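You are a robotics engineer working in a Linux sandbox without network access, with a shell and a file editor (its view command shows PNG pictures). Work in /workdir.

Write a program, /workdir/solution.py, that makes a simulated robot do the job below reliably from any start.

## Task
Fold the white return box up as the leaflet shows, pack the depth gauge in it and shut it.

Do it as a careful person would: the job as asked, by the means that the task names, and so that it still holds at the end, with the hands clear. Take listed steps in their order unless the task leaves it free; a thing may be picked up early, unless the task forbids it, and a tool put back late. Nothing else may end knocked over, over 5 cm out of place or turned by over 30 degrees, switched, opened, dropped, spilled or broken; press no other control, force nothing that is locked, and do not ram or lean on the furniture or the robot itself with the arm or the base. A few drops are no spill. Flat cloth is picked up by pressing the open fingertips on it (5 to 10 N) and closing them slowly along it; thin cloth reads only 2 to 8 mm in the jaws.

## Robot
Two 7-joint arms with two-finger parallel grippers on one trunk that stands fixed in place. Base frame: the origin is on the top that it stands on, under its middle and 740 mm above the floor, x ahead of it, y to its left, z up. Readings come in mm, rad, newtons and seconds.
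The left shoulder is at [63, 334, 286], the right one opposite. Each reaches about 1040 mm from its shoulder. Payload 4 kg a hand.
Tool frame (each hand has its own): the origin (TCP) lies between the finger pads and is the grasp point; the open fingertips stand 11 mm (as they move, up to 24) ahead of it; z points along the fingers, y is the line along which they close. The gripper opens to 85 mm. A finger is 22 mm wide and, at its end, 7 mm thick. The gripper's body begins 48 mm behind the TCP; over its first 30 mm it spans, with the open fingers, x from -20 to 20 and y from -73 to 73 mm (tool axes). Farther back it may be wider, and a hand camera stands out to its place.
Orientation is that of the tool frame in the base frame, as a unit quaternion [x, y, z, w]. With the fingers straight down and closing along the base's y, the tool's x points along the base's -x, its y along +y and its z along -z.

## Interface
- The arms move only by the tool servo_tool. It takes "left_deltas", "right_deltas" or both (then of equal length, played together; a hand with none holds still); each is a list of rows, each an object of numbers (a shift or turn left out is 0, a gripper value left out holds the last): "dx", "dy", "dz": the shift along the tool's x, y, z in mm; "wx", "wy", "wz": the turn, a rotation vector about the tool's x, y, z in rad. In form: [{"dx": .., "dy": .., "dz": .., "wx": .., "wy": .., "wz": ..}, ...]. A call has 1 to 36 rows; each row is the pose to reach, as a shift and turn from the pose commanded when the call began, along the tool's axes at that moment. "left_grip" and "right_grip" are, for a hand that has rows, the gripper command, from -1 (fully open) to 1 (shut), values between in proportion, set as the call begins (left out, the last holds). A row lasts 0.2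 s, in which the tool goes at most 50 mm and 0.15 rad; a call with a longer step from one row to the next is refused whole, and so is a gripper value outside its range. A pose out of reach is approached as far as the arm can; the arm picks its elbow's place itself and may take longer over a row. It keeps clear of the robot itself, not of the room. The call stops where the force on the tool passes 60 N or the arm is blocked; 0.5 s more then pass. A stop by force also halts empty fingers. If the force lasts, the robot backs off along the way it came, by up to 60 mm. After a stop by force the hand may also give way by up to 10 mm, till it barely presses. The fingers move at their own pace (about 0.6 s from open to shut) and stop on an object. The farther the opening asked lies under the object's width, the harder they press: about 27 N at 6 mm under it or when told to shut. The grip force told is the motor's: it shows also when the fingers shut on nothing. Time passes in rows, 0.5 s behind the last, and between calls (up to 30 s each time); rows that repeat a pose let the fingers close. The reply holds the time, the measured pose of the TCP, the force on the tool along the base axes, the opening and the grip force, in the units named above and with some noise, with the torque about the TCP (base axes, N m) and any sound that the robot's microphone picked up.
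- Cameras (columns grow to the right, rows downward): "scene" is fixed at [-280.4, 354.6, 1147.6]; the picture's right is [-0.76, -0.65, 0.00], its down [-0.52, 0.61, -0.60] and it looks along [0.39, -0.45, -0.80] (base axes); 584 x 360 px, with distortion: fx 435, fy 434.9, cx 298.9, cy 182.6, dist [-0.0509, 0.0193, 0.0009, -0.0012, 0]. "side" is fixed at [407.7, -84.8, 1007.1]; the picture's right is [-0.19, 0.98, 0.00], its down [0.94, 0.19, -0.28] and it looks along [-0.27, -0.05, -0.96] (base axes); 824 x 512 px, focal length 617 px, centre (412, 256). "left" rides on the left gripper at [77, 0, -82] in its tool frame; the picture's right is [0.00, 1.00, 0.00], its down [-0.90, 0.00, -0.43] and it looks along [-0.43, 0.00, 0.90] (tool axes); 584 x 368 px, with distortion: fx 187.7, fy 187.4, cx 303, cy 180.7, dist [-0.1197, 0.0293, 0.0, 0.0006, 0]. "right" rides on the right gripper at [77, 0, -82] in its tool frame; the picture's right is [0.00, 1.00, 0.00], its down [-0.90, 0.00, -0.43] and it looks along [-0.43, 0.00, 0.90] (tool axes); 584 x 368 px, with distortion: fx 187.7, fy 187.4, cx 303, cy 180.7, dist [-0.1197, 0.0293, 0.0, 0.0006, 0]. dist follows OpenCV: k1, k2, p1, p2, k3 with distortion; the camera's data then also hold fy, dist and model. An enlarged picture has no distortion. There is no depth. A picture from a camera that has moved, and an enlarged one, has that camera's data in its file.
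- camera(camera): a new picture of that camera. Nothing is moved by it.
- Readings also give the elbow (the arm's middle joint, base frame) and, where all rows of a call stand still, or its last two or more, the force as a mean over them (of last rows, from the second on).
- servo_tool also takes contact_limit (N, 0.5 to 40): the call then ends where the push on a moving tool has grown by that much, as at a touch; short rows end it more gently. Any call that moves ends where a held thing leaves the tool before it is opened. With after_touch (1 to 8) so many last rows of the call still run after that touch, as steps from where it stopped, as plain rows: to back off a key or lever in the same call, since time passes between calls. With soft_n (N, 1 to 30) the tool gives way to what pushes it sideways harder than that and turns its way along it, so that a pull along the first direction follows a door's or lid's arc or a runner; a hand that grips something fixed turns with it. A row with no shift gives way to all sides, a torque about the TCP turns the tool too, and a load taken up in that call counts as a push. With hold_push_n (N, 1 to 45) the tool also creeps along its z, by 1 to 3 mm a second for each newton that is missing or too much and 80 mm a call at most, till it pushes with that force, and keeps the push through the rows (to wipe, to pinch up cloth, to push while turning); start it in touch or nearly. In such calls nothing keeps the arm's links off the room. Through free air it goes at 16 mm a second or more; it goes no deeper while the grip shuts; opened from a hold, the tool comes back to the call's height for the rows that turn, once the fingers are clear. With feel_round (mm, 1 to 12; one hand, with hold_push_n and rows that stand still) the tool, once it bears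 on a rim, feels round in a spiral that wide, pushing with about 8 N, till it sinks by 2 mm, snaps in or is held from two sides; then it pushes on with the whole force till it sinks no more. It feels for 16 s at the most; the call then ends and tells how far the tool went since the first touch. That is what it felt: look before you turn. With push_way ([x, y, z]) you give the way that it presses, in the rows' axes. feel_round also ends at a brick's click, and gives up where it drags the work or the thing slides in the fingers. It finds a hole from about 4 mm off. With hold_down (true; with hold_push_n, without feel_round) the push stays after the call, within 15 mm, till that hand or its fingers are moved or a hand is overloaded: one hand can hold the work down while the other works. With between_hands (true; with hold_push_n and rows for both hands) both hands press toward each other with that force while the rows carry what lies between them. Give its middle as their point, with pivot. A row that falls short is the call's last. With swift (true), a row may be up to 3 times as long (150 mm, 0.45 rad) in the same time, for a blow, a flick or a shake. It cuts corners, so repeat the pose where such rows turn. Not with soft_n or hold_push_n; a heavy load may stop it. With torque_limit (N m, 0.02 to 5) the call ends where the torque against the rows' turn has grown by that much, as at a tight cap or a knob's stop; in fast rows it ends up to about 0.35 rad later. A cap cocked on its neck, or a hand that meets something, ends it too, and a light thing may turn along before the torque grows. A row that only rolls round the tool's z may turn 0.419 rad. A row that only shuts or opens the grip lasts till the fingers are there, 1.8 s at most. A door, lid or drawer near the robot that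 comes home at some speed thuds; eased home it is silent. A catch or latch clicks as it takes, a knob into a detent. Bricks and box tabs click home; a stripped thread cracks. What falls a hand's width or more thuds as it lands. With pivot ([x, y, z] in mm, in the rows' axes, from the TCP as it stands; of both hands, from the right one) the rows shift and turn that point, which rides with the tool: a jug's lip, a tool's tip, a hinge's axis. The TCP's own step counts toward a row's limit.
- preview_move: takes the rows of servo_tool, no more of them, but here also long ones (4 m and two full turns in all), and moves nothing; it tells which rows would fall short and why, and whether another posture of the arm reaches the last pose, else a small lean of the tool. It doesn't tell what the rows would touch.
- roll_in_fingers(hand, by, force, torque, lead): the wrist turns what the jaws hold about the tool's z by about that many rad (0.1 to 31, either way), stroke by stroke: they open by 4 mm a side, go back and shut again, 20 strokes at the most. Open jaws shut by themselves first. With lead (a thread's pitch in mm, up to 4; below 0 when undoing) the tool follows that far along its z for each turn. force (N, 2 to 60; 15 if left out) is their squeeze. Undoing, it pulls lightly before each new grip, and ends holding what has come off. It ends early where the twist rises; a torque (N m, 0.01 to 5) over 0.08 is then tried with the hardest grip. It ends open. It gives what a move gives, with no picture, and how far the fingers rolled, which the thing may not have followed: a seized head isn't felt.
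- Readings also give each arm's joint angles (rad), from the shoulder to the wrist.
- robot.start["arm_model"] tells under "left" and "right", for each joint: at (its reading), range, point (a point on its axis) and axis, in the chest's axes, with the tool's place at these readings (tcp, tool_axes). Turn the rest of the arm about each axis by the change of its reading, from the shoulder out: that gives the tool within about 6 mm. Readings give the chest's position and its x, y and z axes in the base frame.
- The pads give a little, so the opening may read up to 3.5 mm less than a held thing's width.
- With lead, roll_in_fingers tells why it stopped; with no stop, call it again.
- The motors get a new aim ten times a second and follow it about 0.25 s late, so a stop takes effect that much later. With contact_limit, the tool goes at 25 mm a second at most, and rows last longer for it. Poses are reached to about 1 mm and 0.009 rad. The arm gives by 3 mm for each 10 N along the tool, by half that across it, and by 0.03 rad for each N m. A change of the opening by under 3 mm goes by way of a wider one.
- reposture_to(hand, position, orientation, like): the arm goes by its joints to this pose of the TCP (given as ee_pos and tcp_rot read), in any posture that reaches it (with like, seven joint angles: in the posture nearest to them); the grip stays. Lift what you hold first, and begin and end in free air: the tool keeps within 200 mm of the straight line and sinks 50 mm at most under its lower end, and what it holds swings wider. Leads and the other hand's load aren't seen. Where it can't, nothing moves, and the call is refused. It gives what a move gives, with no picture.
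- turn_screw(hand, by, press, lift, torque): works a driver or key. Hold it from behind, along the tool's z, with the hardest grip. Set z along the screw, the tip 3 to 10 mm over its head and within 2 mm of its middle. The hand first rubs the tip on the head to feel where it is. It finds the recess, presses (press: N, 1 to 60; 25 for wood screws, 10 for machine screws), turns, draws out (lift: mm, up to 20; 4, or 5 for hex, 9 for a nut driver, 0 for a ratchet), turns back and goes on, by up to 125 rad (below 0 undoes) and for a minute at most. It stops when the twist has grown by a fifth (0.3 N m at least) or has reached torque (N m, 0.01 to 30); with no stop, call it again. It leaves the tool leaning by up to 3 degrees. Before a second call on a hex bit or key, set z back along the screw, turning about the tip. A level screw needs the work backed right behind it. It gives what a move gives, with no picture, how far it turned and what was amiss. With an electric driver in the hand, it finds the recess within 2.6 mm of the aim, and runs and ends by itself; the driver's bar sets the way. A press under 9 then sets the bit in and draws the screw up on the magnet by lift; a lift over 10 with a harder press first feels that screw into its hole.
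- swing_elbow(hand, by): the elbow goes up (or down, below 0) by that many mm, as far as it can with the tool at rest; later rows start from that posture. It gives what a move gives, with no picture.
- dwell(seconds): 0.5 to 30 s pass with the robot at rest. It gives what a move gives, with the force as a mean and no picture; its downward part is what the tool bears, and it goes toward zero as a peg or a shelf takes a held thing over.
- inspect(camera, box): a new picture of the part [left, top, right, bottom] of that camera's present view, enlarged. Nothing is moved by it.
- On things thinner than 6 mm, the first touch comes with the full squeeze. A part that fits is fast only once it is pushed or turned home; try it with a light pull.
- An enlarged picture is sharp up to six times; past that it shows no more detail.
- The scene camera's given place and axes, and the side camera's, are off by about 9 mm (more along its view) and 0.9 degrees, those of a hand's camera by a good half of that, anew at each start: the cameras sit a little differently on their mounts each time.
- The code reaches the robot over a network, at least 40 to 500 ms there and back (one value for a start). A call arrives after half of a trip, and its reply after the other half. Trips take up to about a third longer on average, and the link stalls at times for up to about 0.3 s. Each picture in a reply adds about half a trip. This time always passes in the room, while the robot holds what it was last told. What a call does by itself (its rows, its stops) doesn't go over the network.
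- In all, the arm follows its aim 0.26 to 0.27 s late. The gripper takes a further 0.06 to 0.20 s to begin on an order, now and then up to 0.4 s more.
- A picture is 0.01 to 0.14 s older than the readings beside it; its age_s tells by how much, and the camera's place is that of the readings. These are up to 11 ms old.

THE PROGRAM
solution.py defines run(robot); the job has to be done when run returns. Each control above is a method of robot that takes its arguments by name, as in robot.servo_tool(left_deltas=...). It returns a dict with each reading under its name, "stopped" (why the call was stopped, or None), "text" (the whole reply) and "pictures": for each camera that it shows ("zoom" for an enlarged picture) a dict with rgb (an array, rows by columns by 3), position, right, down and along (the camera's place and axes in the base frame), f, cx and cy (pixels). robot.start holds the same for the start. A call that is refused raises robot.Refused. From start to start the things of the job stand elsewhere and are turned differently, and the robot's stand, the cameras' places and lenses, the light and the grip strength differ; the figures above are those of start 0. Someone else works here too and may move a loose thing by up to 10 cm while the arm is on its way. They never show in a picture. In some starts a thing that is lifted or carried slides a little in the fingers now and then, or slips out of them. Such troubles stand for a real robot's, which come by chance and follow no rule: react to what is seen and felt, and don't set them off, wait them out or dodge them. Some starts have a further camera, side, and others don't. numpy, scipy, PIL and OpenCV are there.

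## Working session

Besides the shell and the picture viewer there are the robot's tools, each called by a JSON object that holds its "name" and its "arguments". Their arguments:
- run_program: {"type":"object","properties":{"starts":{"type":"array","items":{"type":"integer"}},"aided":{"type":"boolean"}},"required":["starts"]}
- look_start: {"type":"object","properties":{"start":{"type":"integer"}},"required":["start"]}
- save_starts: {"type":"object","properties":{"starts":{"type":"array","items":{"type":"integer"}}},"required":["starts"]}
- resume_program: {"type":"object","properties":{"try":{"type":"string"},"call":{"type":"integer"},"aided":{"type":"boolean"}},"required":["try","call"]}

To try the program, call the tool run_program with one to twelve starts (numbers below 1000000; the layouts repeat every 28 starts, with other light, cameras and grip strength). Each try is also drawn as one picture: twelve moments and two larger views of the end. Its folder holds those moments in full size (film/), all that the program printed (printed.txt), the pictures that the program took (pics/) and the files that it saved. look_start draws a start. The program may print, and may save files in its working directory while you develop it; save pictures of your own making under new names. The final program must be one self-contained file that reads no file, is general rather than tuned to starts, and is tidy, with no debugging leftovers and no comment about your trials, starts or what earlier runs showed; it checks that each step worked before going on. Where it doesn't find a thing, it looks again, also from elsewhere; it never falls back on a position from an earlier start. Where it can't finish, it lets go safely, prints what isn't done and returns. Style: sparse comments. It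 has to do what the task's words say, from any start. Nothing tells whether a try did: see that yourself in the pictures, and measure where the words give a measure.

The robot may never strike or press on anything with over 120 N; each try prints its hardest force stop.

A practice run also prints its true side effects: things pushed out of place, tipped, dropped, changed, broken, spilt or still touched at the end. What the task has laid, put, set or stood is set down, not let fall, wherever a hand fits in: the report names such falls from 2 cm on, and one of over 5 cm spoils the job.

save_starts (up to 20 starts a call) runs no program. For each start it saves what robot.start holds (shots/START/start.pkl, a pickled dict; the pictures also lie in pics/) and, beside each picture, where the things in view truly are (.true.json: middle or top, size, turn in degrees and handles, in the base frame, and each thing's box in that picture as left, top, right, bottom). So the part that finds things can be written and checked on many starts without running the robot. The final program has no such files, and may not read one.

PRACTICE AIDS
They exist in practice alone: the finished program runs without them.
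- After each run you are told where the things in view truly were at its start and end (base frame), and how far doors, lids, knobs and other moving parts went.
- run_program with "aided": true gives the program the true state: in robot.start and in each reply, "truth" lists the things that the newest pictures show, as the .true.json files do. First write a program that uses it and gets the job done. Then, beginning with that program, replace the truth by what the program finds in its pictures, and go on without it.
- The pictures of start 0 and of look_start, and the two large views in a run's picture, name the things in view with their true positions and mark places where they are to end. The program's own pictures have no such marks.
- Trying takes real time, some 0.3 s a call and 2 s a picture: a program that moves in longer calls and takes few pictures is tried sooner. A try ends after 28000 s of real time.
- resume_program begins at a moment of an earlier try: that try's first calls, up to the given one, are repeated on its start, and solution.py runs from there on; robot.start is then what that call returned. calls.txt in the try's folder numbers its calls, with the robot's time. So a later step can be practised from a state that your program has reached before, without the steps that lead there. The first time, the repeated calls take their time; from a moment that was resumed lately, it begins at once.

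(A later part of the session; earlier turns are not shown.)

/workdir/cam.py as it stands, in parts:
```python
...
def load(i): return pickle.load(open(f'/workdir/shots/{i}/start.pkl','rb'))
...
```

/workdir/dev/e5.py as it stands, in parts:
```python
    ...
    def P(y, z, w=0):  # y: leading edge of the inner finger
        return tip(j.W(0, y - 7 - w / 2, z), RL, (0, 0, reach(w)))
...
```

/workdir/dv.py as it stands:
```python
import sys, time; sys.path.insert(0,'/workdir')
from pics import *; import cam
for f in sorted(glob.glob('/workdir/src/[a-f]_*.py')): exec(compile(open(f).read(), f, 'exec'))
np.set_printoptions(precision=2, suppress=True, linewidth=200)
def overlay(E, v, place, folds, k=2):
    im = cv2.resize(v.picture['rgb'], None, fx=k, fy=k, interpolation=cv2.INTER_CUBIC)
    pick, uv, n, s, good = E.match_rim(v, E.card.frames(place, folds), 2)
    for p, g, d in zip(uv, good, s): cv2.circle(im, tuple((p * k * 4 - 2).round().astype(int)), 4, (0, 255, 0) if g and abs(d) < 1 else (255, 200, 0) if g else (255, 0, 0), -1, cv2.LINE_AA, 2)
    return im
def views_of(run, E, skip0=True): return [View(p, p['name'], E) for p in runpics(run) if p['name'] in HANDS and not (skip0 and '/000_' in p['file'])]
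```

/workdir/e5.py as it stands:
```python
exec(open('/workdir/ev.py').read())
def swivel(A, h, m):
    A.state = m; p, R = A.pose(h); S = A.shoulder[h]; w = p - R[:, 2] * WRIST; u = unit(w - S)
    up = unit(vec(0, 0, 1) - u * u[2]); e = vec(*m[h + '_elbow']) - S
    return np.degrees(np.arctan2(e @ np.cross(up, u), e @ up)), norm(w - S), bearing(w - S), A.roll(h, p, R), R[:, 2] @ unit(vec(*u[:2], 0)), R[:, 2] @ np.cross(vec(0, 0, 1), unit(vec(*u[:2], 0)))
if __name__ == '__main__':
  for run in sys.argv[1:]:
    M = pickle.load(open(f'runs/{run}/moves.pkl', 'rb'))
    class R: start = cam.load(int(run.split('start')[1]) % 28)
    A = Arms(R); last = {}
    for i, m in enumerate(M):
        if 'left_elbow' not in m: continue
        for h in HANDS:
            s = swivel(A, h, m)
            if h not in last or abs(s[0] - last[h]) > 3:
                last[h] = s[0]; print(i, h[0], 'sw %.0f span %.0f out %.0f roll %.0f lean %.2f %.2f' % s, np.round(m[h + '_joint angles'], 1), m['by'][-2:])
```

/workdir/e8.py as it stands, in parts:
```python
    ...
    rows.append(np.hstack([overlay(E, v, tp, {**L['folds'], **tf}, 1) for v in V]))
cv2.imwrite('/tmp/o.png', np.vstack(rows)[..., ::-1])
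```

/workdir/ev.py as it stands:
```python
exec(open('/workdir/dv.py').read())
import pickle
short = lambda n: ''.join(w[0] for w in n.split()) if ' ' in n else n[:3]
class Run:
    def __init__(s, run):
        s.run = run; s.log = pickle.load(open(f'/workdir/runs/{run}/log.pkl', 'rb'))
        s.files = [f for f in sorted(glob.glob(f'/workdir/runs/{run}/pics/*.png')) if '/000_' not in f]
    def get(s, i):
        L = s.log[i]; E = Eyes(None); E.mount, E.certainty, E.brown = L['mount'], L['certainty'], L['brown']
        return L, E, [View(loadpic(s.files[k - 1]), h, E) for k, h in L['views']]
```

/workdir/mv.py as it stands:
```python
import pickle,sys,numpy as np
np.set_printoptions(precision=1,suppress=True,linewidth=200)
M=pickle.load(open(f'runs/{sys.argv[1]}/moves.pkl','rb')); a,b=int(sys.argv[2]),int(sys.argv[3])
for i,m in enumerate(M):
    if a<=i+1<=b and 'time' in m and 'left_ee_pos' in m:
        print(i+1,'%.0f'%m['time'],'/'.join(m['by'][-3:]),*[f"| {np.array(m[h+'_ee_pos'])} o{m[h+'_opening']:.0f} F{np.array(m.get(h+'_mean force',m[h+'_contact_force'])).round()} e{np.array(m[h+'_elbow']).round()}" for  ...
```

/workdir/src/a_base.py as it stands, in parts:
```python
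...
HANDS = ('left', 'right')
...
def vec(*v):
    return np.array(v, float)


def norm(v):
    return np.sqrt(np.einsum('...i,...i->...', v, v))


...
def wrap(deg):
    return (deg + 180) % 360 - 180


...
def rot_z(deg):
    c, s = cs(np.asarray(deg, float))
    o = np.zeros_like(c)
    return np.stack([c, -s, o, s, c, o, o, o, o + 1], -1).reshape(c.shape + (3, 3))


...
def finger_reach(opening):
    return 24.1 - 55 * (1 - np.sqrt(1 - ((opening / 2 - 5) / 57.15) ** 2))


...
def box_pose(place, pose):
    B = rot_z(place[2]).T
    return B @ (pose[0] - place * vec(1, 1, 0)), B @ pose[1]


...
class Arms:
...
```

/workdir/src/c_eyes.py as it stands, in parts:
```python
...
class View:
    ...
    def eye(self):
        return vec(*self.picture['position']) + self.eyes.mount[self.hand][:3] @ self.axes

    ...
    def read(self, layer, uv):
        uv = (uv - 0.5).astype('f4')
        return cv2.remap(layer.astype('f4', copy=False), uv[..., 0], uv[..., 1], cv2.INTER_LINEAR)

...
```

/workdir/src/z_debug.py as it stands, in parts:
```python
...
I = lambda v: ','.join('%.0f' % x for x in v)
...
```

View /workdir/runs/060_start27/film.png

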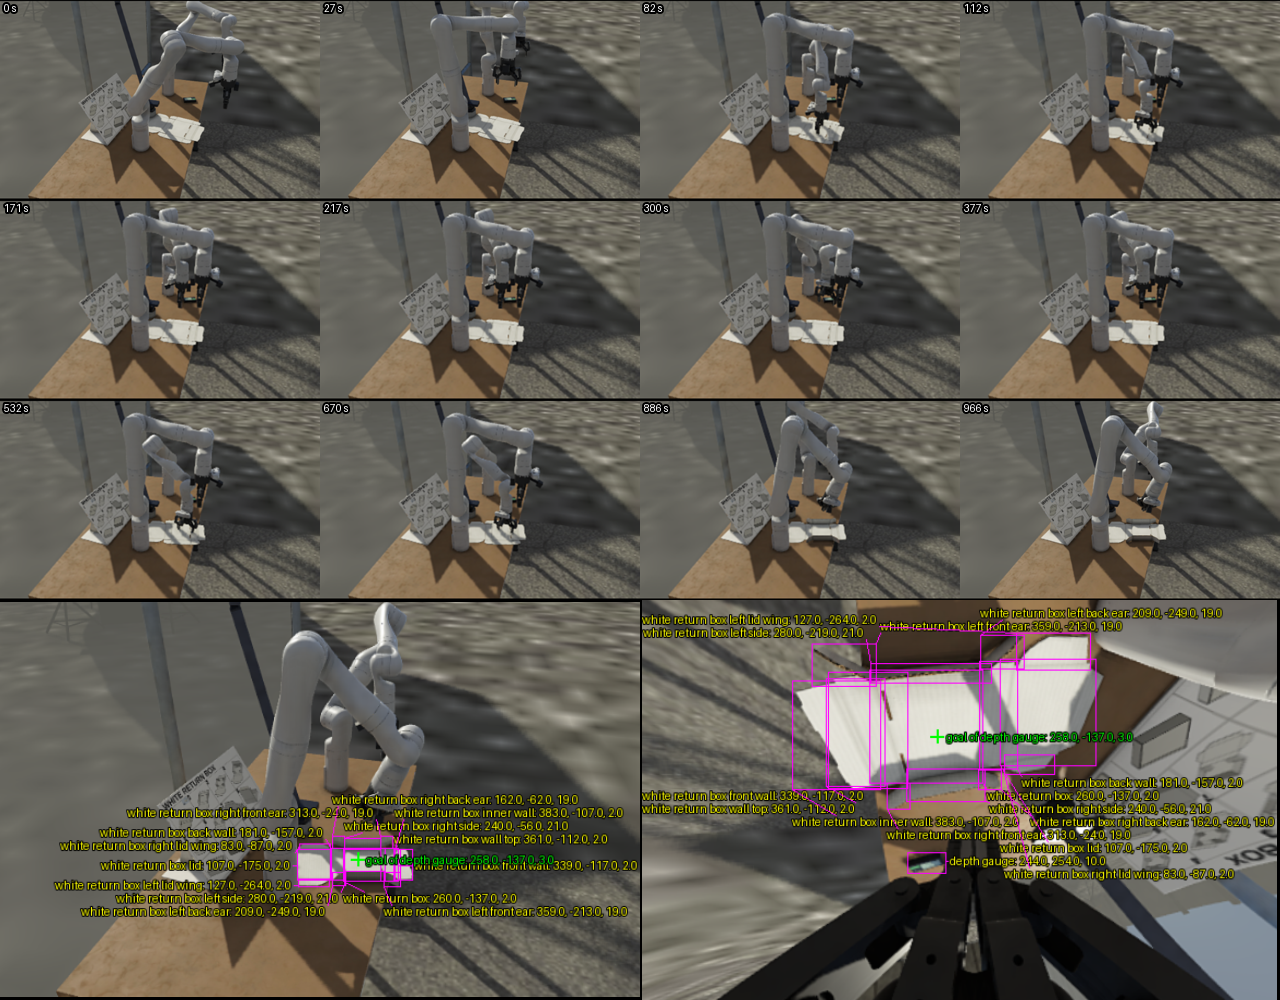

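```bash
cd /workdir; cat > e9.py <<'E'
exec(open('/workdir/e5.py').read().split("if __name__")[0])
D = []
for f in sorted(glob.glob('runs/06*/moves.pkl')):
    M = pickle.load(open(f, 'rb')); n = int(f.split('start')[1].split('/')[0])
    class R: start = cam.load(n % 28)
    A = Arms(R); last = {}
    for i, m in enumerate(M[4:]):
        if 'left_elbow' not in m: continue
        for k, h in enumerate(HANDS):
            p = vec(*m[h + '_ee_pos'])
            if h in last and norm(p - last[h]) < 60: continue
            last[h] = p; D.append((n, i, 1 - 2 * k, *swivel(A, h, m), *m[h + '_joint angles']))
D = np.array(D); np.save('/tmp/D.npy', D)
n, i, side, sw, span, out, roll, lo, lt = D.T[:9]
print(len(D), 'raw sd', sw.std(), 'model sd', (sw + .17 * roll).std())
for name, X in dict(a=[roll, side], b=[roll, side, out, lt, lo * side], c=[roll, side, out, lt, lo * side, roll * (span - 550) / 100, out * (span - 550) / 100, side * (span - 550) / 100, roll ** 3 / 1e4]).items():
    X = np.array(X).T; c = np.linalg.lstsq(X, sw, rcond=None)[0]; r = sw - X @ c; print(name, c.round(3), 'sd', r.std().round(1), np.percentile(abs(r), [90, 99]).round())
import matplotlib; matplotlib.use('Agg'); import matplotlib.pyplot as P
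f, a = P.subplots(2, 3, figsize=(14, 8))
for k, s in enumerate((1, -1)):
    m = side == s
    a[k, 0].scatter(roll[m], sw[m], c=span[m], s=8); a[k, 1].scatter(out[m], sw[m], c=roll[m], s=8); a[k, 2].scatter(i[m], sw[m], c=n[m], s=8, cmap='tab10')
P.savefig('/tmp/o.png', dpi=80)
E
python3 e9.py; python3 mv.py 060_start0 26 36 | cut -c1-260
```

```text
767 raw sd 38.39113941578181 model sd 37.897635601652155
a [-0.12 12.78] sd 35.8 [75. 83.]
b [-0.14 24.01  0.44  4.88  8.74] sd 33.3 [58. 66.]
c [  0.19  -2.69  -0.1    8.46   0.67   0.05  -0.29 -13.53  -0.15] sd 31.2 [56. 63.]
28 87 arrange/slide/travel | [264.9 -43.8 262.7] o85 F[ 1. -1. -0.] e[171. 236. 682.] | [-102.6  151.8  214.7] o66 F[-0. -0. -1.] e[160. -19. 554.] 
31 95 arrange/slide/travel | [265.1 -43.5 263. ] o85 F[0. 0. 0.] e[168. 234. 678.] | [-102.6  151.8  214.7] o66 F[-1. -0.  0.] e[160. -19. 554.] 
34 103 arrange/slide/travel | [265.1 -43.5 263. ] o85 F[-1.  0. -1.] e[168. 234. 678.] | [-102.6  151.8  214.7] o66 F[-0. -0.  1.] e[160. -19. 554.] Traceback (most recent call last):
  File "/workdir/e9.py", line 18, in <module>
    import matplotlib; matplotlib.use('Agg'); import matplotlib.pyplot as P
    ^^^^^^^^^^^^^^^^^
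ModuleNotFoundError: No module named 'matplotlib'
```

```bash
cd /workdir; python3 - <<'E'
import numpy as np
np.set_printoptions(precision=1, suppress=True, linewidth=200)
D = np.load('/tmp/D.npy')
for n in (0, 2, 16, 20, 24, 27):
    for s in (1, -1):
        d = D[(D[:, 0] == n) & (D[:, 2] == s)]
        last = None; out = []
        for r in d:
            if last is None or abs(r[3] - last) > 12: out.append('%d:%d(sp%d o%d r%d)' % (r[1], r[3], r[4], r[5], r[6])); last = r[3]
        print(n, 'LR'[s < 0], ' '.join(out[:16]))
d = D[(D[:, 0] == 16) & (D[:, 2] == 1)]; print(d[::25, [1, 3, 4, 5, 6, 9, 10, 11, 12, 13, 14, 15]])
E
```

```text
0 L 0:0(sp554 o-17 r17)
0 R 0:-2(sp552 o17 r-17) 16:-44(sp503 o100 r103) 17:-57(sp510 o108 r161)
2 L 0:0(sp553 o-17 r17) 24:16(sp487 o-83 r140) 153:50(sp502 o-26 r-117) 160:20(sp371 o-30 r10) 171:48(sp402 o-26 r-99) 175:23(sp369 o-35 r24) 186:50(sp366 o-30 r-78) 193:34(sp433 o-34 r24) 201:61(sp362 o-31 r-73) 212:43(sp369 o0 r83) 232:58(sp546 o-23 r18) 277:40(sp580 o-22 r106) 297:22(sp559 o-25 r109) 309:34(sp547 o-29 r59) 355:4(sp361 o7 r112) 376:18(sp375 o25 r95)
2 R 0:0(sp554 o17 r-17) 89:-34(sp529 o53 r162) 152:-5(sp499 o30 r0) 212:6(sp547 o45 r-141) 234:-16(sp473 o75 r95) 300:-3(sp416 o60 r0) 312:-33(sp627 o67 r142) 354:-7(sp499 o59 r0) 455:-22(sp472 o61 r149)
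16 L 0:1(sp552 o-17 r17) 36:-16(sp305 o45 r75) 46:-1(sp397 o46 r75) 60:-16(sp379 o17 r22) 323:16(sp271 o16 r-52) 337:44(sp268 o16 r-52) 351:71(sp268 o16 r-52) 365:93(sp267 o16 r-51)
16 R 0:0(sp553 o17 r-17)
20 L 0:1(sp553 o-17 r17) 25:-16(sp522 o-35 r65) 26:-34(sp492 o0 r138) 46:0(sp498 o0 r0) 56:-16(sp404 o-1 r122) 100:-29(sp499 o-3 r125) 121:-11(sp501 o-22 r2) 146:-29(sp537 o-21 r-5) 161:-16(sp421 o-24 r-2) 182:-31(sp402 o-5 r68) 215:-15(sp460 o1 r-28) 264:0(sp347 o-66 r-140) 267:-13(sp279 o-66 r-140) 282:1(sp346 o-66 r-140) 333:-11(sp384 o-21 r-6) 401:-24(sp323 o18 r72)
20 R 0:0(sp553 o17 r-17) 55:-16(sp675 o42 r16) 56:0(sp677 o36 r-95) 147:24(sp535 o73 r66) 172:43(sp464 o43 r-163) 285:28(sp513 o35 r-62) 329:16(sp496 o29 r0) 341:36(sp457 o39 r-129) 374:59(sp680 o55 r-145) 377:44(sp595 o42 r-132) 380:30(sp454 o23 r-113) 392:60(sp678 o55 r-145) 395:45(sp593 o42 r-131) 416:-9(sp328 o52 r37) 419:9(sp264 o52 r38) 422:-39(sp236 o52 r37)
24 L 0:0(sp553 o-17 r17) 24:14(sp559 o-74 r106) 75:27(sp586 o-14 r45) 135:14(sp508 o-17 r48) 163:33(sp584 o-16 r43) 186:10(sp355 o-16 r133) 233:27(sp339 o-5 r125) 357:3(sp361 o2 r107) 386:25(sp335 o20 r90) 389:-15(sp520 o-28 r139) 392:-2(sp482 o-7 r118) 422:-17(sp456 o6 r4) 443:-29(sp381 o-8 r119)
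24 R 0:-1(sp552 o17 r-17) 75:-39(sp503 o54 r156) 138:-10(sp569 o29 r0) 163:-35(sp476 o47 r158) 184:-17(sp633 o45 r12) 185:-1(sp556 o32 r-96) 230:-21(sp538 o26 r0) 248:-3(sp541 o47 r-21) 262:-18(sp506 o25 r0) 274:1(sp541 o48 r-21) 288:-12(sp504 o25 r0) 300:0(sp602 o36 r-10) 304:-23(sp577 o70 r135) 345:-1(sp419 o30 r0) 455:-17(sp450 o69 r131) 458:-4(sp419 o59 r0)
27 L 0:2(sp552 o-17 r17) 8:16(sp531 o-67 r-121) 17:-1(sp556 o-64 r-35) 25:10(sp493 o-67 r-117) 31:-6(sp555 o-63 r-35) 74:-19(sp554 o-63 r-36) 144:-33(sp553 o-63 r-36) 152:-20(sp509 o-67 r-107) 158:-35(sp555 o-64 r-35) 166:-22(sp513 o-67 r-107) 172:-36(sp551 o-64 r-36) 180:-22(sp514 o-67 r-106) 186:-36(sp552 o-63 r-36) 194:-24(sp514 o-67 r-105) 200:-37(sp556 o-63 r-36) 208:-24(sp513 o-67 r-104)
27 R 0:-1(sp551 o17 r-17)
[[  0.    1.7 552.5 -17.3  17.1   0.3   0.1  -0.    1.5   0.    1.6  -0.3]
 [145.  -25.6 378.9  17.4  22.6   1.    0.3   1.6   2.1  -0.4   1.1   0.1]
 [323.   16.8 271.3  16.  -52.9   2.3  -0.5   2.5   2.5   0.9   0.4   0.1]
 [500.   91.1 361.6  15.3  24.5   1.9  -1.1   1.    2.2   0.9   1.7  -1.8]
 [679.   95.1 262.7  15.2 -43.8   2.   -1.5   1.3   2.5   1.3   1.6  -0.9]
 [856.   94.  358.9  14.9  24.8   1.9  -1.2   1.    2.2   0.9   1.8  -1.9]]
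```

```bash
cd /workdir; cat > mb.py <<'E'
"""python3 mb.py RUN LOOK_A LOOK_B: the moves between two looks, fingertips in the true box frame of look A."""
exec(open('/workdir/ev.py').read())
run, a, b = sys.argv[1], int(sys.argv[2]), int(sys.argv[3]); r = Run(run); M = pickle.load(open(f'runs/{run}/moves.pkl', 'rb'))
tp = r.log[a]['truth'][0]; tp = r.log[a]['place'] if tp is None else tp; B = rot_z(tp[2]).T; I = lambda v: ','.join('%.0f' % x for x in v); last = {}
for i, m in enumerate(M):
    if 'left_ee_pos' in m and r.log[a]['time'] < m['time'] <= r.log[b]['time']:
        out = []
        for h in HANDS:
            R = Rotation.from_quat(m[h + '_tcp_rot']).as_matrix(); o = m[h + '_opening']
            tip = B @ (vec(*m[h + '_ee_pos']) + R[:, 2] * finger_reach(o) - tp * vec(1, 1, 0))
            out.append('%s %s o%.0f F %s' % (h[0], I(tip), o, I(B @ vec(*m.get(h + '_mean force', m[h + '_contact_force'])))))
        print(i + 1, m['by'][-1], ' | '.join(out), (m['stopped'] or '')[11:60], m.get('heard') or '')
for L in r.log[a:b + 1]:
    if L['truth'][0] is not None: print(I(box_pose(tp, (L['truth'][0] * vec(1, 1, 0), np.eye(3)))[0][:2]), I([wrap(L['truth'][0][2] - tp[2])]), {short(n): round(v) for n, v in L['truth'][1].items() if n in ('back', 'lid', 'flap', 'left wing', 'right wing', 'front', 'top', 'inner')})
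E
python3 mb.py 060_start2 63 64; python3 mb.py 060_start24 59 64; python3 mb.py 060_start20 70 73
```

```text
447 lower l 40,172,134 o85 F -0,1,0 | r -81,21,42 o0 F -2,-1,12  
448 lower l 40,172,103 o85 F 0,0,-0 | r -81,21,42 o0 F -2,-1,11  
449 act l 40,74,130 o85 F 1,0,-0 | r -81,21,41 o0 F -1,-1,11  
450 act l 58,47,115 o85 F -0,1,1 | r -82,21,40 o0 F -2,-0,9  
451 act l 58,47,115 o85 F 1,2,1 | r -83,20,38 o0 F -3,-2,7  
452 act l 66,25,105 o85 F -0,1,-0 | r -82,20,38 o0 F -1,-1,5  
453 act l 44,26,106 o86 F 8,2,2 | r -84,20,37 o0 F -5,-2,6  
454 act l 43,9,94 o87 F 7,1,5 | r -88,20,31 o0 F -7,-2,-0  
455 act l 43,1,81 o86 F 5,3,10 | r -87,20,30 o0 F -5,-1,-0  
456 act l 49,0,81 o85 F 2,1,1 | r -85,20,33 o0 F -1,1,0 row 4 (left hand): the held thing left the tool;  
457 act l 45,7,82 o86 F -0,1,5 | r -83,20,34 o0 F 0,0,-0  
458 act l 47,7,81 o86 F 1,1,2 | r -121,21,60 o0 F 0,0,-0  
459 act l 45,20,97 o85 F 1,1,-1 | r -121,21,59 o0 F 0,-0,-0  
460 rise l 46,20,230 o85 F -0,0,0 | r -121,22,191 o0 F -0,-0,0  
0,0 0 {'inn': 96, 'top': 83, 'fro': 89, 'rw': 62, 'bac': 46, 'lid': 14, 'fla': 70, 'lw': 60}
-1,-48 -12 {'inn': 96, 'top': 83, 'fro': 89, 'rw': 62, 'bac': 49, 'lid': 23, 'fla': 70, 'lw': 60}
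448 lower l 42,175,128 o85 F 0,0,-0 | r -83,23,40 o0 F -2,-0,10  
449 lower l 42,176,98 o85 F 0,0,0 | r -83,23,40 o0 F -2,-1,10  
450 act l 41,72,130 o85 F -0,1,0 | r -83,23,39 o0 F -2,-0,9  
451 act l 58,47,115 o85 F -0,1,0 | r -83,23,39 o0 F -2,0,9  
452 act l 58,47,116 o85 F 0,1,0 | r -85,23,38 o0 F -3,-1,8  
453 act l 65,24,104 o85 F 1,1,1 | r -84,23,38 o0 F -2,0,7  
454 act l 41,23,105 o85 F 3,0,1 | r -85,23,38 o0 F -3,-1,8  
455 act l 40,8,92 o85 F 3,1,2 | r -84,23,38 o0 F -2,-0,8  
456 act l 39,-1,78 o85 F 3,-1,3 | r -84,23,38 o0 F -2,-0,8  
457 act l 45,3,82 o86 F -0,0,3 | r -84,23,38 o0 F -2,0,8  
458 act l 45,4,81 o85 F -0,0,-0 | r -122,22,61 o0 F 0,0,1  
459 act l 46,17,99 o85 F 0,0,-0 | r -122,22,60 o0 F 1,1,0  
460 rise l 45,16,231 o85 F -0,0,1 | r -122,21,193 o0 F -0,-0,0  
463 travel l 45,16,231 o85 F -0,-0,0 | r -244,-70,222 o0 F 0,-0,-0  
464 travel l 8,3,194 o0 F -0,-0,0 | r -244,-70,221 o0 F 0,-0,0  
465 travel l 8,3,194 o0 F -0,-0,-0 | r 0,-82,194 o0 F 0,0,-0  
468 lower l 9,7,122 o0 F 0,1,0 | r 0,-82,195 o0 F 0,0,1  
469 lower l 8,7,92 o0 F -0,-0,-0 | r 0,-82,195 o0 F 0,-0,0  
470 tuck l 7,-10,71 o0 F 0,1,3 | r 0,-82,195 o0 F 0,-0,0  
471 lower l 7,-10,71 o0 F 0,-1,2 | r -0,-84,106 o0 F 0,0,-1  
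472 lower l 7,-9,71 o0 F -0,-0,2 | r -1,-84,76 o0 F -0,0,-0  
475 tuck l 7,-9,71 o0 F 0,2,2 | r 2,-68,61 o0 F 1,-3,-0  
476 tuck l 6,-14,62 o0 F 0,3,5 | r 1,-71,50 o0 F 0,-2,-0  
477 tuck l 6,-15,61 o0 F 1,2,3 | r -2,-115,72 o0 F -0,0,0  
480 act l 6,-17,45 o0 F -0,2,6 | r -2,-115,72 o0 F -0,0,0  
481 act l 6,-17,57 o0 F 0,0,-0 | r -2,-115,72 o0 F -1,-0,1  
482 rise l 7,-15,194 o0 F -0,0,1 | r -1,-116,209 o0 F -0,0,1  
0,0 0 {'inn': 96, 'top': 83, 'fro': 89, 'bac': 45, 'rw': 61, 'lid': 14, 'fla': 67, 'lw': 63}
7,-8 -5 {'inn': 96, 'top': 83, 'fro': 89, 'bac': 89, 'rw': 84, 'lid': 52, 'fla': 67, 'lw': 85}
7,-8 -5 {'inn': 96, 'top': 83, 'fro': 89, 'bac': 89, 'rw': 84, 'lid': 52, 'fla': 67, 'lw': 85}
6,-10 -5 {'inn': 96, 'top': 83, 'fro': 89, 'bac': 91, 'rw': 86, 'lid': 64, 'fla': 67, 'lw': 86}
7,-10 -5 {'inn': 96, 'top': 83, 'fro': 89, 'bac': 91, 'rw': 86, 'lid': 76, 'fla': 97, 'lw': 86}
6,-11 -5 {'inn': 96, 'top': 83, 'fro': 89, 'bac': 91, 'rw': 87, 'lid': 92, 'fla': 88, 'lw': 87}
539 lower l 2,-74,194 o0 F 0,0,-0 | r 1,16,119 o0 F -1,-0,0  
540 lower l 2,-74,194 o0 F 0,-0,-0 | r -0,17,89 o0 F 0,-0,0  
541 tuck l 2,-74,194 o0 F 0,0,-0 | r -1,2,72 o0 F -0,-0,3  
542 lower l 1,-73,106 o0 F -0,-0,0 | r -1,3,72 o0 F -1,-0,2  
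543 lower l 1,-73,78 o0 F -0,0,-0 | r -1,3,72 o0 F -0,0,1  
546 tuck l 1,-53,63 o0 F -1,-2,1 | r -1,3,72 o0 F 1,1,0  
547 tuck l 1,-56,50 o0 F 0,-3,-0 | r -1,-1,64 o0 F 0,2,6  
548 tuck l 1,-101,72 o0 F 1,-0,-0 | r -1,-2,63 o0 F -0,1,4  
551 act l 1,-101,72 o0 F 0,-0,-0 | r -3,-5,62 o0 F 7,6,30  
552 act l 1,-101,72 o0 F 0,0,0 | r -3,-5,62 o0 F -2,1,6  
553 rise l 1,-100,209 o0 F 0,-0,1 | r -2,-4,194 o0 F 0,-0,1  
0,0 0 {'fla': 69, 'lw': 86, 'lid': 59, 'top': 88, 'fro': 89, 'inn': 91, 'bac': 84, 'rw': 86}
0,0 0 {'fla': 69, 'lw': 86, 'lid': 66, 'top': 88, 'fro': 89, 'inn': 91, 'bac': 88, 'rw': 86}
-0,1 0 {'fla': 91, 'lw': 86, 'lid': 76, 'top': 88, 'fro': 89, 'inn': 91, 'bac': 88, 'rw': 86}
-1,-2 0 {'fla': 92, 'lw': 86, 'lid': 76, 'top': 91, 'fro': 89, 'inn': 88, 'bac': 89, 'rw': 86}
```

```bash
cd /workdir; wc -l src/*.py; cat src/a_base.py src/b_card.py
```

```text
  251 src/a_base.py
   99 src/b_card.py
  278 src/c_eyes.py
  210 src/d_plan.py
  320 src/e_steps.py
  335 src/f_job.py
   73 src/z_debug.py
 1566 total
"""Fold the white return box, pack the depth gauge in it and shut it.

Lengths are mm, angles degrees, forces N. The box frame has its origin under the middle of the
floor panel, X toward the right side and Y toward the lid.
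"""
import itertools
import re

import cv2
import numpy as np
from scipy import ndimage
from scipy.spatial.transform import Rotation

HANDS = ('left', 'right')
OTHER = {'left': 'right', 'right': 'left'}


class Setback(Exception):
    """A step did not work and may be tried again."""


class GiveUp(Exception):
    """The job cannot be finished."""


# ---------------------------------------------------------------- geometry

def vec(*v):
    return np.array(v, float)


def norm(v):
    return np.sqrt(np.einsum('...i,...i->...', v, v))


def unit(v):
    return v / np.maximum(norm(v), 1e-9)[..., None]


def cs(deg):
    return np.cos(np.radians(deg)), np.sin(np.radians(deg))


def wrap(deg):
    return (deg + 180) % 360 - 180


def bearing(v):
    return np.degrees(np.arctan2(v[..., 1], v[..., 0]))


def rot(v):
    return Rotation.from_rotvec(v).as_matrix()


def rot_log(R):
    return Rotation.from_matrix(R).as_rotvec()


def rot_z(deg):
    c, s = cs(np.asarray(deg, float))
    o = np.zeros_like(c)
    return np.stack([c, -s, o, s, c, o, o, o, o + 1], -1).reshape(c.shape + (3, 3))


def tool(heading, lean=(0, 0)):
    """Fingers down, the camera toward heading, the hand leaning toward +x and +y by lean."""
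    z = unit(vec(-np.tan(np.radians(lean[0])), -np.tan(np.radians(lean[1])), -1))
    x = vec(*cs(heading), 0)
    x = unit(x - z * (x @ z))
    return np.stack([x, np.cross(z, x), z], 1)


def finger_reach(opening):
    return 24.1 - 55 * (1 - np.sqrt(1 - ((opening / 2 - 5) / 57.15) ** 2))


def tip_at(point, R, offset=(0, 0, 24)):
    """The tool pose that puts the given point of the fingers on point."""
    return np.asarray(point, float) - R @ vec(*offset), R


def finger(point, heading, lean=(0, 0)):
    return tip_at(point, tool(heading, lean))


def raised(pose, dz):
    return pose[0] + vec(0, 0, dz), pose[1]


def above(pose, z):
    return raised(pose, max(0, z - pose[0][2]))


def stacked(poses):
    return np.array([p for p, _ in poses]), np.array([R for _, R in poses])


def place_points(place, points):
    return points @ np.swapaxes(rot_z(place[..., 2]), -1, -2) + (place * vec(1, 1, 0))[..., None, :]


def place_pose(place, pose):
    """A pose in the box frame, seen from the base; place is (x, y, yaw), or an array of them."""
    B = rot_z(place[..., 2])
    return B @ pose[0] + place * vec(1, 1, 0), B @ pose[1]


def box_pose(place, pose):
    B = rot_z(place[2]).T
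    return B @ (pose[0] - place * vec(1, 1, 0)), B @ pose[1]


# ---------------------------------------------------------------- arms

UPPER_ARM, FOREARM, WRIST = 420.8, 314.3, 309.5
HAND_BALLS = vec((0, 0, 5, 20), (0, 42, -45, 30), (0, -42, -45, 30), (0, 0, -100, 45), (77, 0, -90, 33),
                 (-55, 0, -115, 28), (0, 0, -170, 45), (0, 0, -240, 45), (0, 0, -WRIST, 52))
FOOT = 47


class Arms:
    def __init__(self, robot):
        self.robot = robot
        self.state = robot.start
        chest = vec(*robot.start['chest position'])
        self.shoulder = {}
        for h in HANDS:
            points = robot.start['arm_model'][h]['point']
            self.shoulder[h] = chest + vec(*points[0][:2], points[1][2])
        self.feet = vec((0, 0), *(s[:2] for s in self.shoulder.values()))
        self.aim = {h: self.pose(h) for h in HANDS}
        self.opening = {h: 85 for h in HANDS}
        self.heard = ''

    def note(self, reply):
        if 'left_ee_pos' in reply:
            self.state = reply
        return reply

    def pose(self, h):
        return vec(*self.state[h + '_ee_pos']), Rotation.from_quat(self.state[h + '_tcp_rot']).as_matrix()

    def force(self, h):
        return vec(*self.state.get(h + '_mean force', self.state[h + '_contact_force']))

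    def gap(self, h):
        return self.state[h + '_opening']

    def dwell(self, seconds):
        self.note(self.robot.dwell(seconds=seconds))

    def deltas(self, h, poses):
        p0, R0 = self.aim[h]
        return [dict(zip(('dx', 'dy', 'dz', 'wx', 'wy', 'wz'), map(float, (*R0.T @ (p - p0), *rot_log(R0.T @ R)))))
                for p, R in poses]

    def move(self, paths, step=45, turn=0.14, hold=0, grip=None, laden=False, **options):
        """Play the hands' lists of poses together; raises Setback where they are stopped or fall short."""
        count = max(map(len, paths.values()))
        paths = {h: [self.aim[h]] + p + p[-1:] * (count - len(p)) for h, p in paths.items()}
        rows = {h: [] for h in paths}
        for i in range(count):
            legs = {h: (p[i + 1][0] - p[i][0], rot_log(p[i][1].T @ p[i + 1][1])) for h, p in paths.items()}
            n = int(np.ceil(max(max(norm(d) / step, norm(w) / turn, 1e-3) for d, w in legs.values())))
            for h, (d, w) in legs.items():
                rows[h] += [(paths[h][i][0] + d * k / n, paths[h][i][1] @ rot(w * k / n)) for k in range(1, n + 1)]
        for h in rows:
            rows[h] += rows[h][-1:] * hold
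        self.opening.update(grip or {})
        total = len(next(iter(rows.values())))
        for part in np.array_split(np.arange(total), -(-total // 36)):
            args = dict(options)
            for h in rows:
                args[h + '_deltas'] = self.deltas(h, [rows[h][k] for k in part])
                args[h + '_grip'] = float(np.clip(1 - self.opening[h] / 42.5, -1, 1))
            reply = self.note(self.robot.servo_tool(**args))
            self.heard += reply.get('heard') or ''
            self.aim.update({h: rows[h][part[-1]] for h in rows})
            if reply['stopped'] or 'out of reach' in reply['text']:
                wanted, rest = dict(self.aim), re.search(r'row (\d+).*left the tool', reply['stopped'] or '')
                self.settle(*HANDS)
                if laden or not rest:
                    raise Setback(reply['stopped'] or 'a pose was out of reach')
                # Card that slips from between the fingers ends a call too, and relaxes both arms.
                rest = {h: rows[h][part[0] + int(rest[1]):] or rows[h][-1:] for h in rows}
                return self.move({h: rest.get(h, [wanted[h]]) for h in HANDS}, step, turn, 2, **options)

    def settle(self, *hands):
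        """In free air, take the measured pose as the commanded one."""
        for h in hands:
            self.aim[h] = self.pose(h)

    def balls(self, h, p, R):
        """Spheres (centres, radii) that cover the hand and the arm; the elbow is up, and leans as the wrist rolls."""
        hand = p[..., None, :] + HAND_BALLS[:, :3] @ np.swapaxes(R, -1, -2)
        S, wrist = self.shoulder[h], hand[..., -1, :]
        span = np.clip(norm(wrist - S), 150, 730)[..., None]
        u = unit(wrist - S)
        along = (UPPER_ARM ** 2 - FOREARM ** 2 + span ** 2) / (2 * span)
        up, (c, s) = unit(vec(0, 0, 1) - u * u[..., 2:]), cs(0.17 * self.roll(h, p, R)[..., None])
        elbow = S + u * along + (up * c + np.cross(u, up) * s) * np.sqrt(np.maximum(UPPER_ARM ** 2 - along ** 2, 0))
        links = [wrist + (elbow - wrist) * t for t in (.25, .5, .75, 1)] + [elbow + (S - elbow) * t for t in (.25, .5, .75, 1)]
        return np.concatenate([hand, np.stack(links, -2)], -2), np.r_[HAND_BALLS[:, 3], [50] * 8]

    def roll(self, h, p, R):
        """The camera's heading round the tool, counted from the way the arm reaches out."""
        x, z = R[..., 0], R[..., 2]
        level = x - (z - vec(0, 0, 1)) * x[..., 2:] / (z[..., 2:] - 1)
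        return wrap(bearing(level) - bearing(p - z * WRIST - self.shoulder[h]))

    def ease(self, h, p, R, centres, radii):
        """How far (about mm) a pose is from the arm's limits and the robot's own feet."""
        wrist, elbow = centres[..., 8, :], centres[..., 12, :]
        span = norm(wrist - self.shoulder[h])
        bend = np.degrees(np.arccos(np.clip(np.sum(unit(wrist - elbow) * R[..., 2], -1), -1, 1)))
        feet = norm(centres[..., :9, None, :2] - self.feet).min(-1) - radii[:9] - FOOT - 8
        return np.min([span - 245, 715 - span, 2.5 * (113 - bend), 1.5 * (172 - abs(self.roll(h, p, R))), feet.min(-1)], 0)

    def apart(self, poses, skip=0):
        """The clearance between the two arms; skip leaves out so many spheres of both hands."""
        (a, ra), (b, rb) = (self.balls(h, *poses[h]) for h in HANDS)
        gaps = norm(a[..., :, None, :] - b[..., None, :, :]) - ra[:, None] - rb
        gaps[..., :skip, :skip] = 1e3
        return gaps.min((-1, -2))

    def swing(self, h, start, goal, count, bulge=0):
        """Poses along an arc round the shoulder that never rolls the wrist through its stop."""
        S, ends = self.shoulder[h], []
        for p, R in (start, goal):
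            lean = np.cross(vec(0, 0, -1), R[:, 2])
            lean = unit(lean) * np.arcsin(min(1, norm(lean)))
            heading = bearing(rot(-lean) @ R[:, 0])
            out = bearing(p - R[:, 2] * WRIST - S)
            ends.append(vec(norm((p - S)[:2]), bearing(p - S), p[2], *lean[:2], out + wrap(heading - out)))
        poses = []
        for t in np.linspace(0, 1, count + 1)[1:]:
            r, a, z, lx, ly, heading = ends[0] + (ends[1] - ends[0]) * t
            poses.append((vec(*(S[:2] + (r + bulge * np.sin(np.pi * t)) * vec(*cs(a))), z), rot(vec(lx, ly, 0)) @ tool(heading)))
        return poses

    def straighten(self, h, pose):
        """Take the pose in the plain posture with the elbow up."""
        side = -1 if h == 'left' else 1
        out, roll = np.radians(bearing(pose[0] - self.shoulder[h])), np.radians(self.roll(h, *pose))
        try:
            self.note(self.robot.reposture_to(hand=h, position=pose[0].tolist(), like=[side * out, .2, 0, 1.5, 0, 1.4, side * roll],
                                              orientation=Rotation.from_matrix(pose[1]).as_quat().tolist()))
        except self.robot.Refused:
            self.move({h: self.swing(h, self.aim[h], pose, 8)}, hold=2)
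        self.settle(h)


# ---------------------------------------------------------------- the card

CARD = 3.0
HALF_X, HALF_Y, WALL = 81.5, 61.5, 39.0
EAR_Y, TOP_Y, INNER_Y, INNER_END = 58.2, 100.5, 107.4, 145.5
LID_Y, FLAP_Y, WING_X, WING = 101.0, 213.7, 77.2, 30.5
BACK = LID_Y - HALF_Y
SIDES = {-1: 'left', 1: 'right'}
GAUGE = vec(92, 52, 19)


def panels():
    """name: (parent, outline when flat); the first edge of an outline is its hinge."""
    def across(*half):
        return [(-half[0][0], half[0][1]), *half, *[(-x, y) for x, y in half[:0:-1]]]

    table = {
        'floor': (None, across((HALF_X, -HALF_Y), (HALF_X, HALF_Y))),
        'front': ('floor', across((HALF_X, -HALF_Y), (HALF_X, -TOP_Y))),
        'top': ('front', across((79.5, -TOP_Y), (79.5, -INNER_Y))),
        'inner': ('top', across((79.5, -INNER_Y), (76, -INNER_END))),
        'back': ('floor', across((HALF_X, HALF_Y), (HALF_X, LID_Y))),
        'lid': ('back', across((WING_X, LID_Y), (WING_X, FLAP_Y))),
        'flap': ('lid', across((72.5, FLAP_Y), (61, 244.7))),
    }
    right = {
        'side': ('floor', [(HALF_X, -EAR_Y), (HALF_X, EAR_Y), (120.5, EAR_Y), (120.5, -EAR_Y)]),
        'front ear': ('side', [(84, -EAR_Y), (119, -EAR_Y), (119, -89), (108.7, -108.8), (84, -108.8)]),
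        'back ear': ('side', [(84, EAR_Y), (119, EAR_Y), (119, 85), (108.7, 105.3), (84, 105.3)]),
        'wing': ('lid', [(WING_X, 107), (WING_X, 208), (107.7, 196.3), (107.7, 142.5), (100.5, 125), (88, 112)]),
    }
    for sx, side in SIDES.items():
        for name, (parent, outline) in right.items():
            table[f'{side} {name}'] = (f'{side} side' if parent == 'side' else parent, [(sx * x, y) for x, y in outline])
    return {name: (parent, vec(*outline)) for name, (parent, outline) in table.items()}


class Card:
    """The blank as hinged slabs, with points along their rims to match with pictures."""

    def __init__(self):
        self.panels = panels()
        self.names = list(self.panels)
        self.slabs, self.axes, rim = [], [], []
        for i, (name, (parent, outline)) in enumerate(self.panels.items()):
            ends = np.roll(outline, -1, 0)
            ways = unit(ends - outline)
            out = ways[:, ::-1] * vec(1, -1)
            out *= np.sign(np.sum(out * (outline - outline.mean(0)), 1))[:, None]
            hinges = [o[:2] for n, (p, o) in self.panels.items() if p == name or (n == name and parent)]
            folded = [any(abs((h - a) @ o).max() < 0.1 for h in hinges) for a, o in zip(outline, out)]
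            self.slabs.append((np.r_[np.c_[out, np.zeros(len(out))], [(0, 0, 1), (0, 0, -1)]],
                               np.r_[np.sum(out * outline, 1), CARD, 0], np.r_[folded, 1, 1]))
            self.axes.append(np.cross(vec(*-out[0], 0), vec(0, 0, 1)))
            for a, b, way in zip(outline, ends, ways):
                count = int(norm(b - a) / 6)
                rim += [(i, *(a + (b - a) * (k + .5) / count), z, *way, 0) for k in range(count) for z in (0, CARD)]
        rim = vec(*rim)
        self.owner, self.rim, self.ways = rim[:, 0].astype(int), rim[:, 1:4], rim[:, 4:]

    def hanging_on(self, hinge):
        return [self.names.index(hinge)] + [i for n, (parent, _) in self.panels.items() if parent == hinge for i in self.hanging_on(n)]

    def frames(self, place, folds):
        """Each panel's turn and shift from the flat blank to the base frame."""
        done = {None: (rot_z(place[2]), vec(*place[:2], 0))}
        for (name, (parent, outline)), axis in zip(self.panels.items(), self.axes):
            R, t = done[parent]
            Q, hinge = rot(axis * np.radians(folds.get(name, 0))), vec(*outline[0], CARD / 2)
            done[name] = R @ Q, t + R @ (hinge - Q @ hinge)
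        return np.array([done[n][0] for n in self.names]), np.array([done[n][1] for n in self.names])

    def rim_points(self, frames, pick):
        R, t = (f[self.owner[pick]] for f in frames)
        return np.einsum('nij,nj->ni', R, self.rim[pick]) + t, np.einsum('nij,nj->ni', R, self.ways[pick])

    def outline(self, place, folds):
        return self.rim_points(self.frames(place, folds), slice(None, None, 10))[0]

    def shadow(self, place, folds):
        """Points on the table under the card."""
        patch = ground(place, (280, 280), 8)
        return patch[np.isfinite(self.cast(self.frames(place, folds), vec(*place[:2], 5000), patch)[0])]

    def cast(self, frames, eye, targets):
        """Along rays from the eye: the share of the way to the first panel, and whether it is white there."""
        rays = np.ascontiguousarray((targets - eye).reshape(-1, 3).T, 'f4')
        depth, white = np.full(rays.shape[1], np.inf), np.zeros(rays.shape[1])
        for (normals, offsets, colour), R, t in zip(self.slabs, *frames):
            normals = normals @ R.T
            rate = normals.astype('f4') @ rays
            reach = (offsets + normals @ (t - eye)).astype('f4')[:, None] / np.where(rate == 0, 1e-9, rate)
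            entries = np.where(rate < 0, reach, -np.inf)
            entry = entries.max(0)
            hit = (entry < np.where(rate >= 0, reach, np.inf).min(0)) & (entry > 0) & (entry < depth)
            depth[hit], white[hit] = entry[hit], colour[entries[:, hit].argmax(0)]
        return depth.reshape(targets.shape[:-1]), white.reshape(targets.shape[:-1])
```

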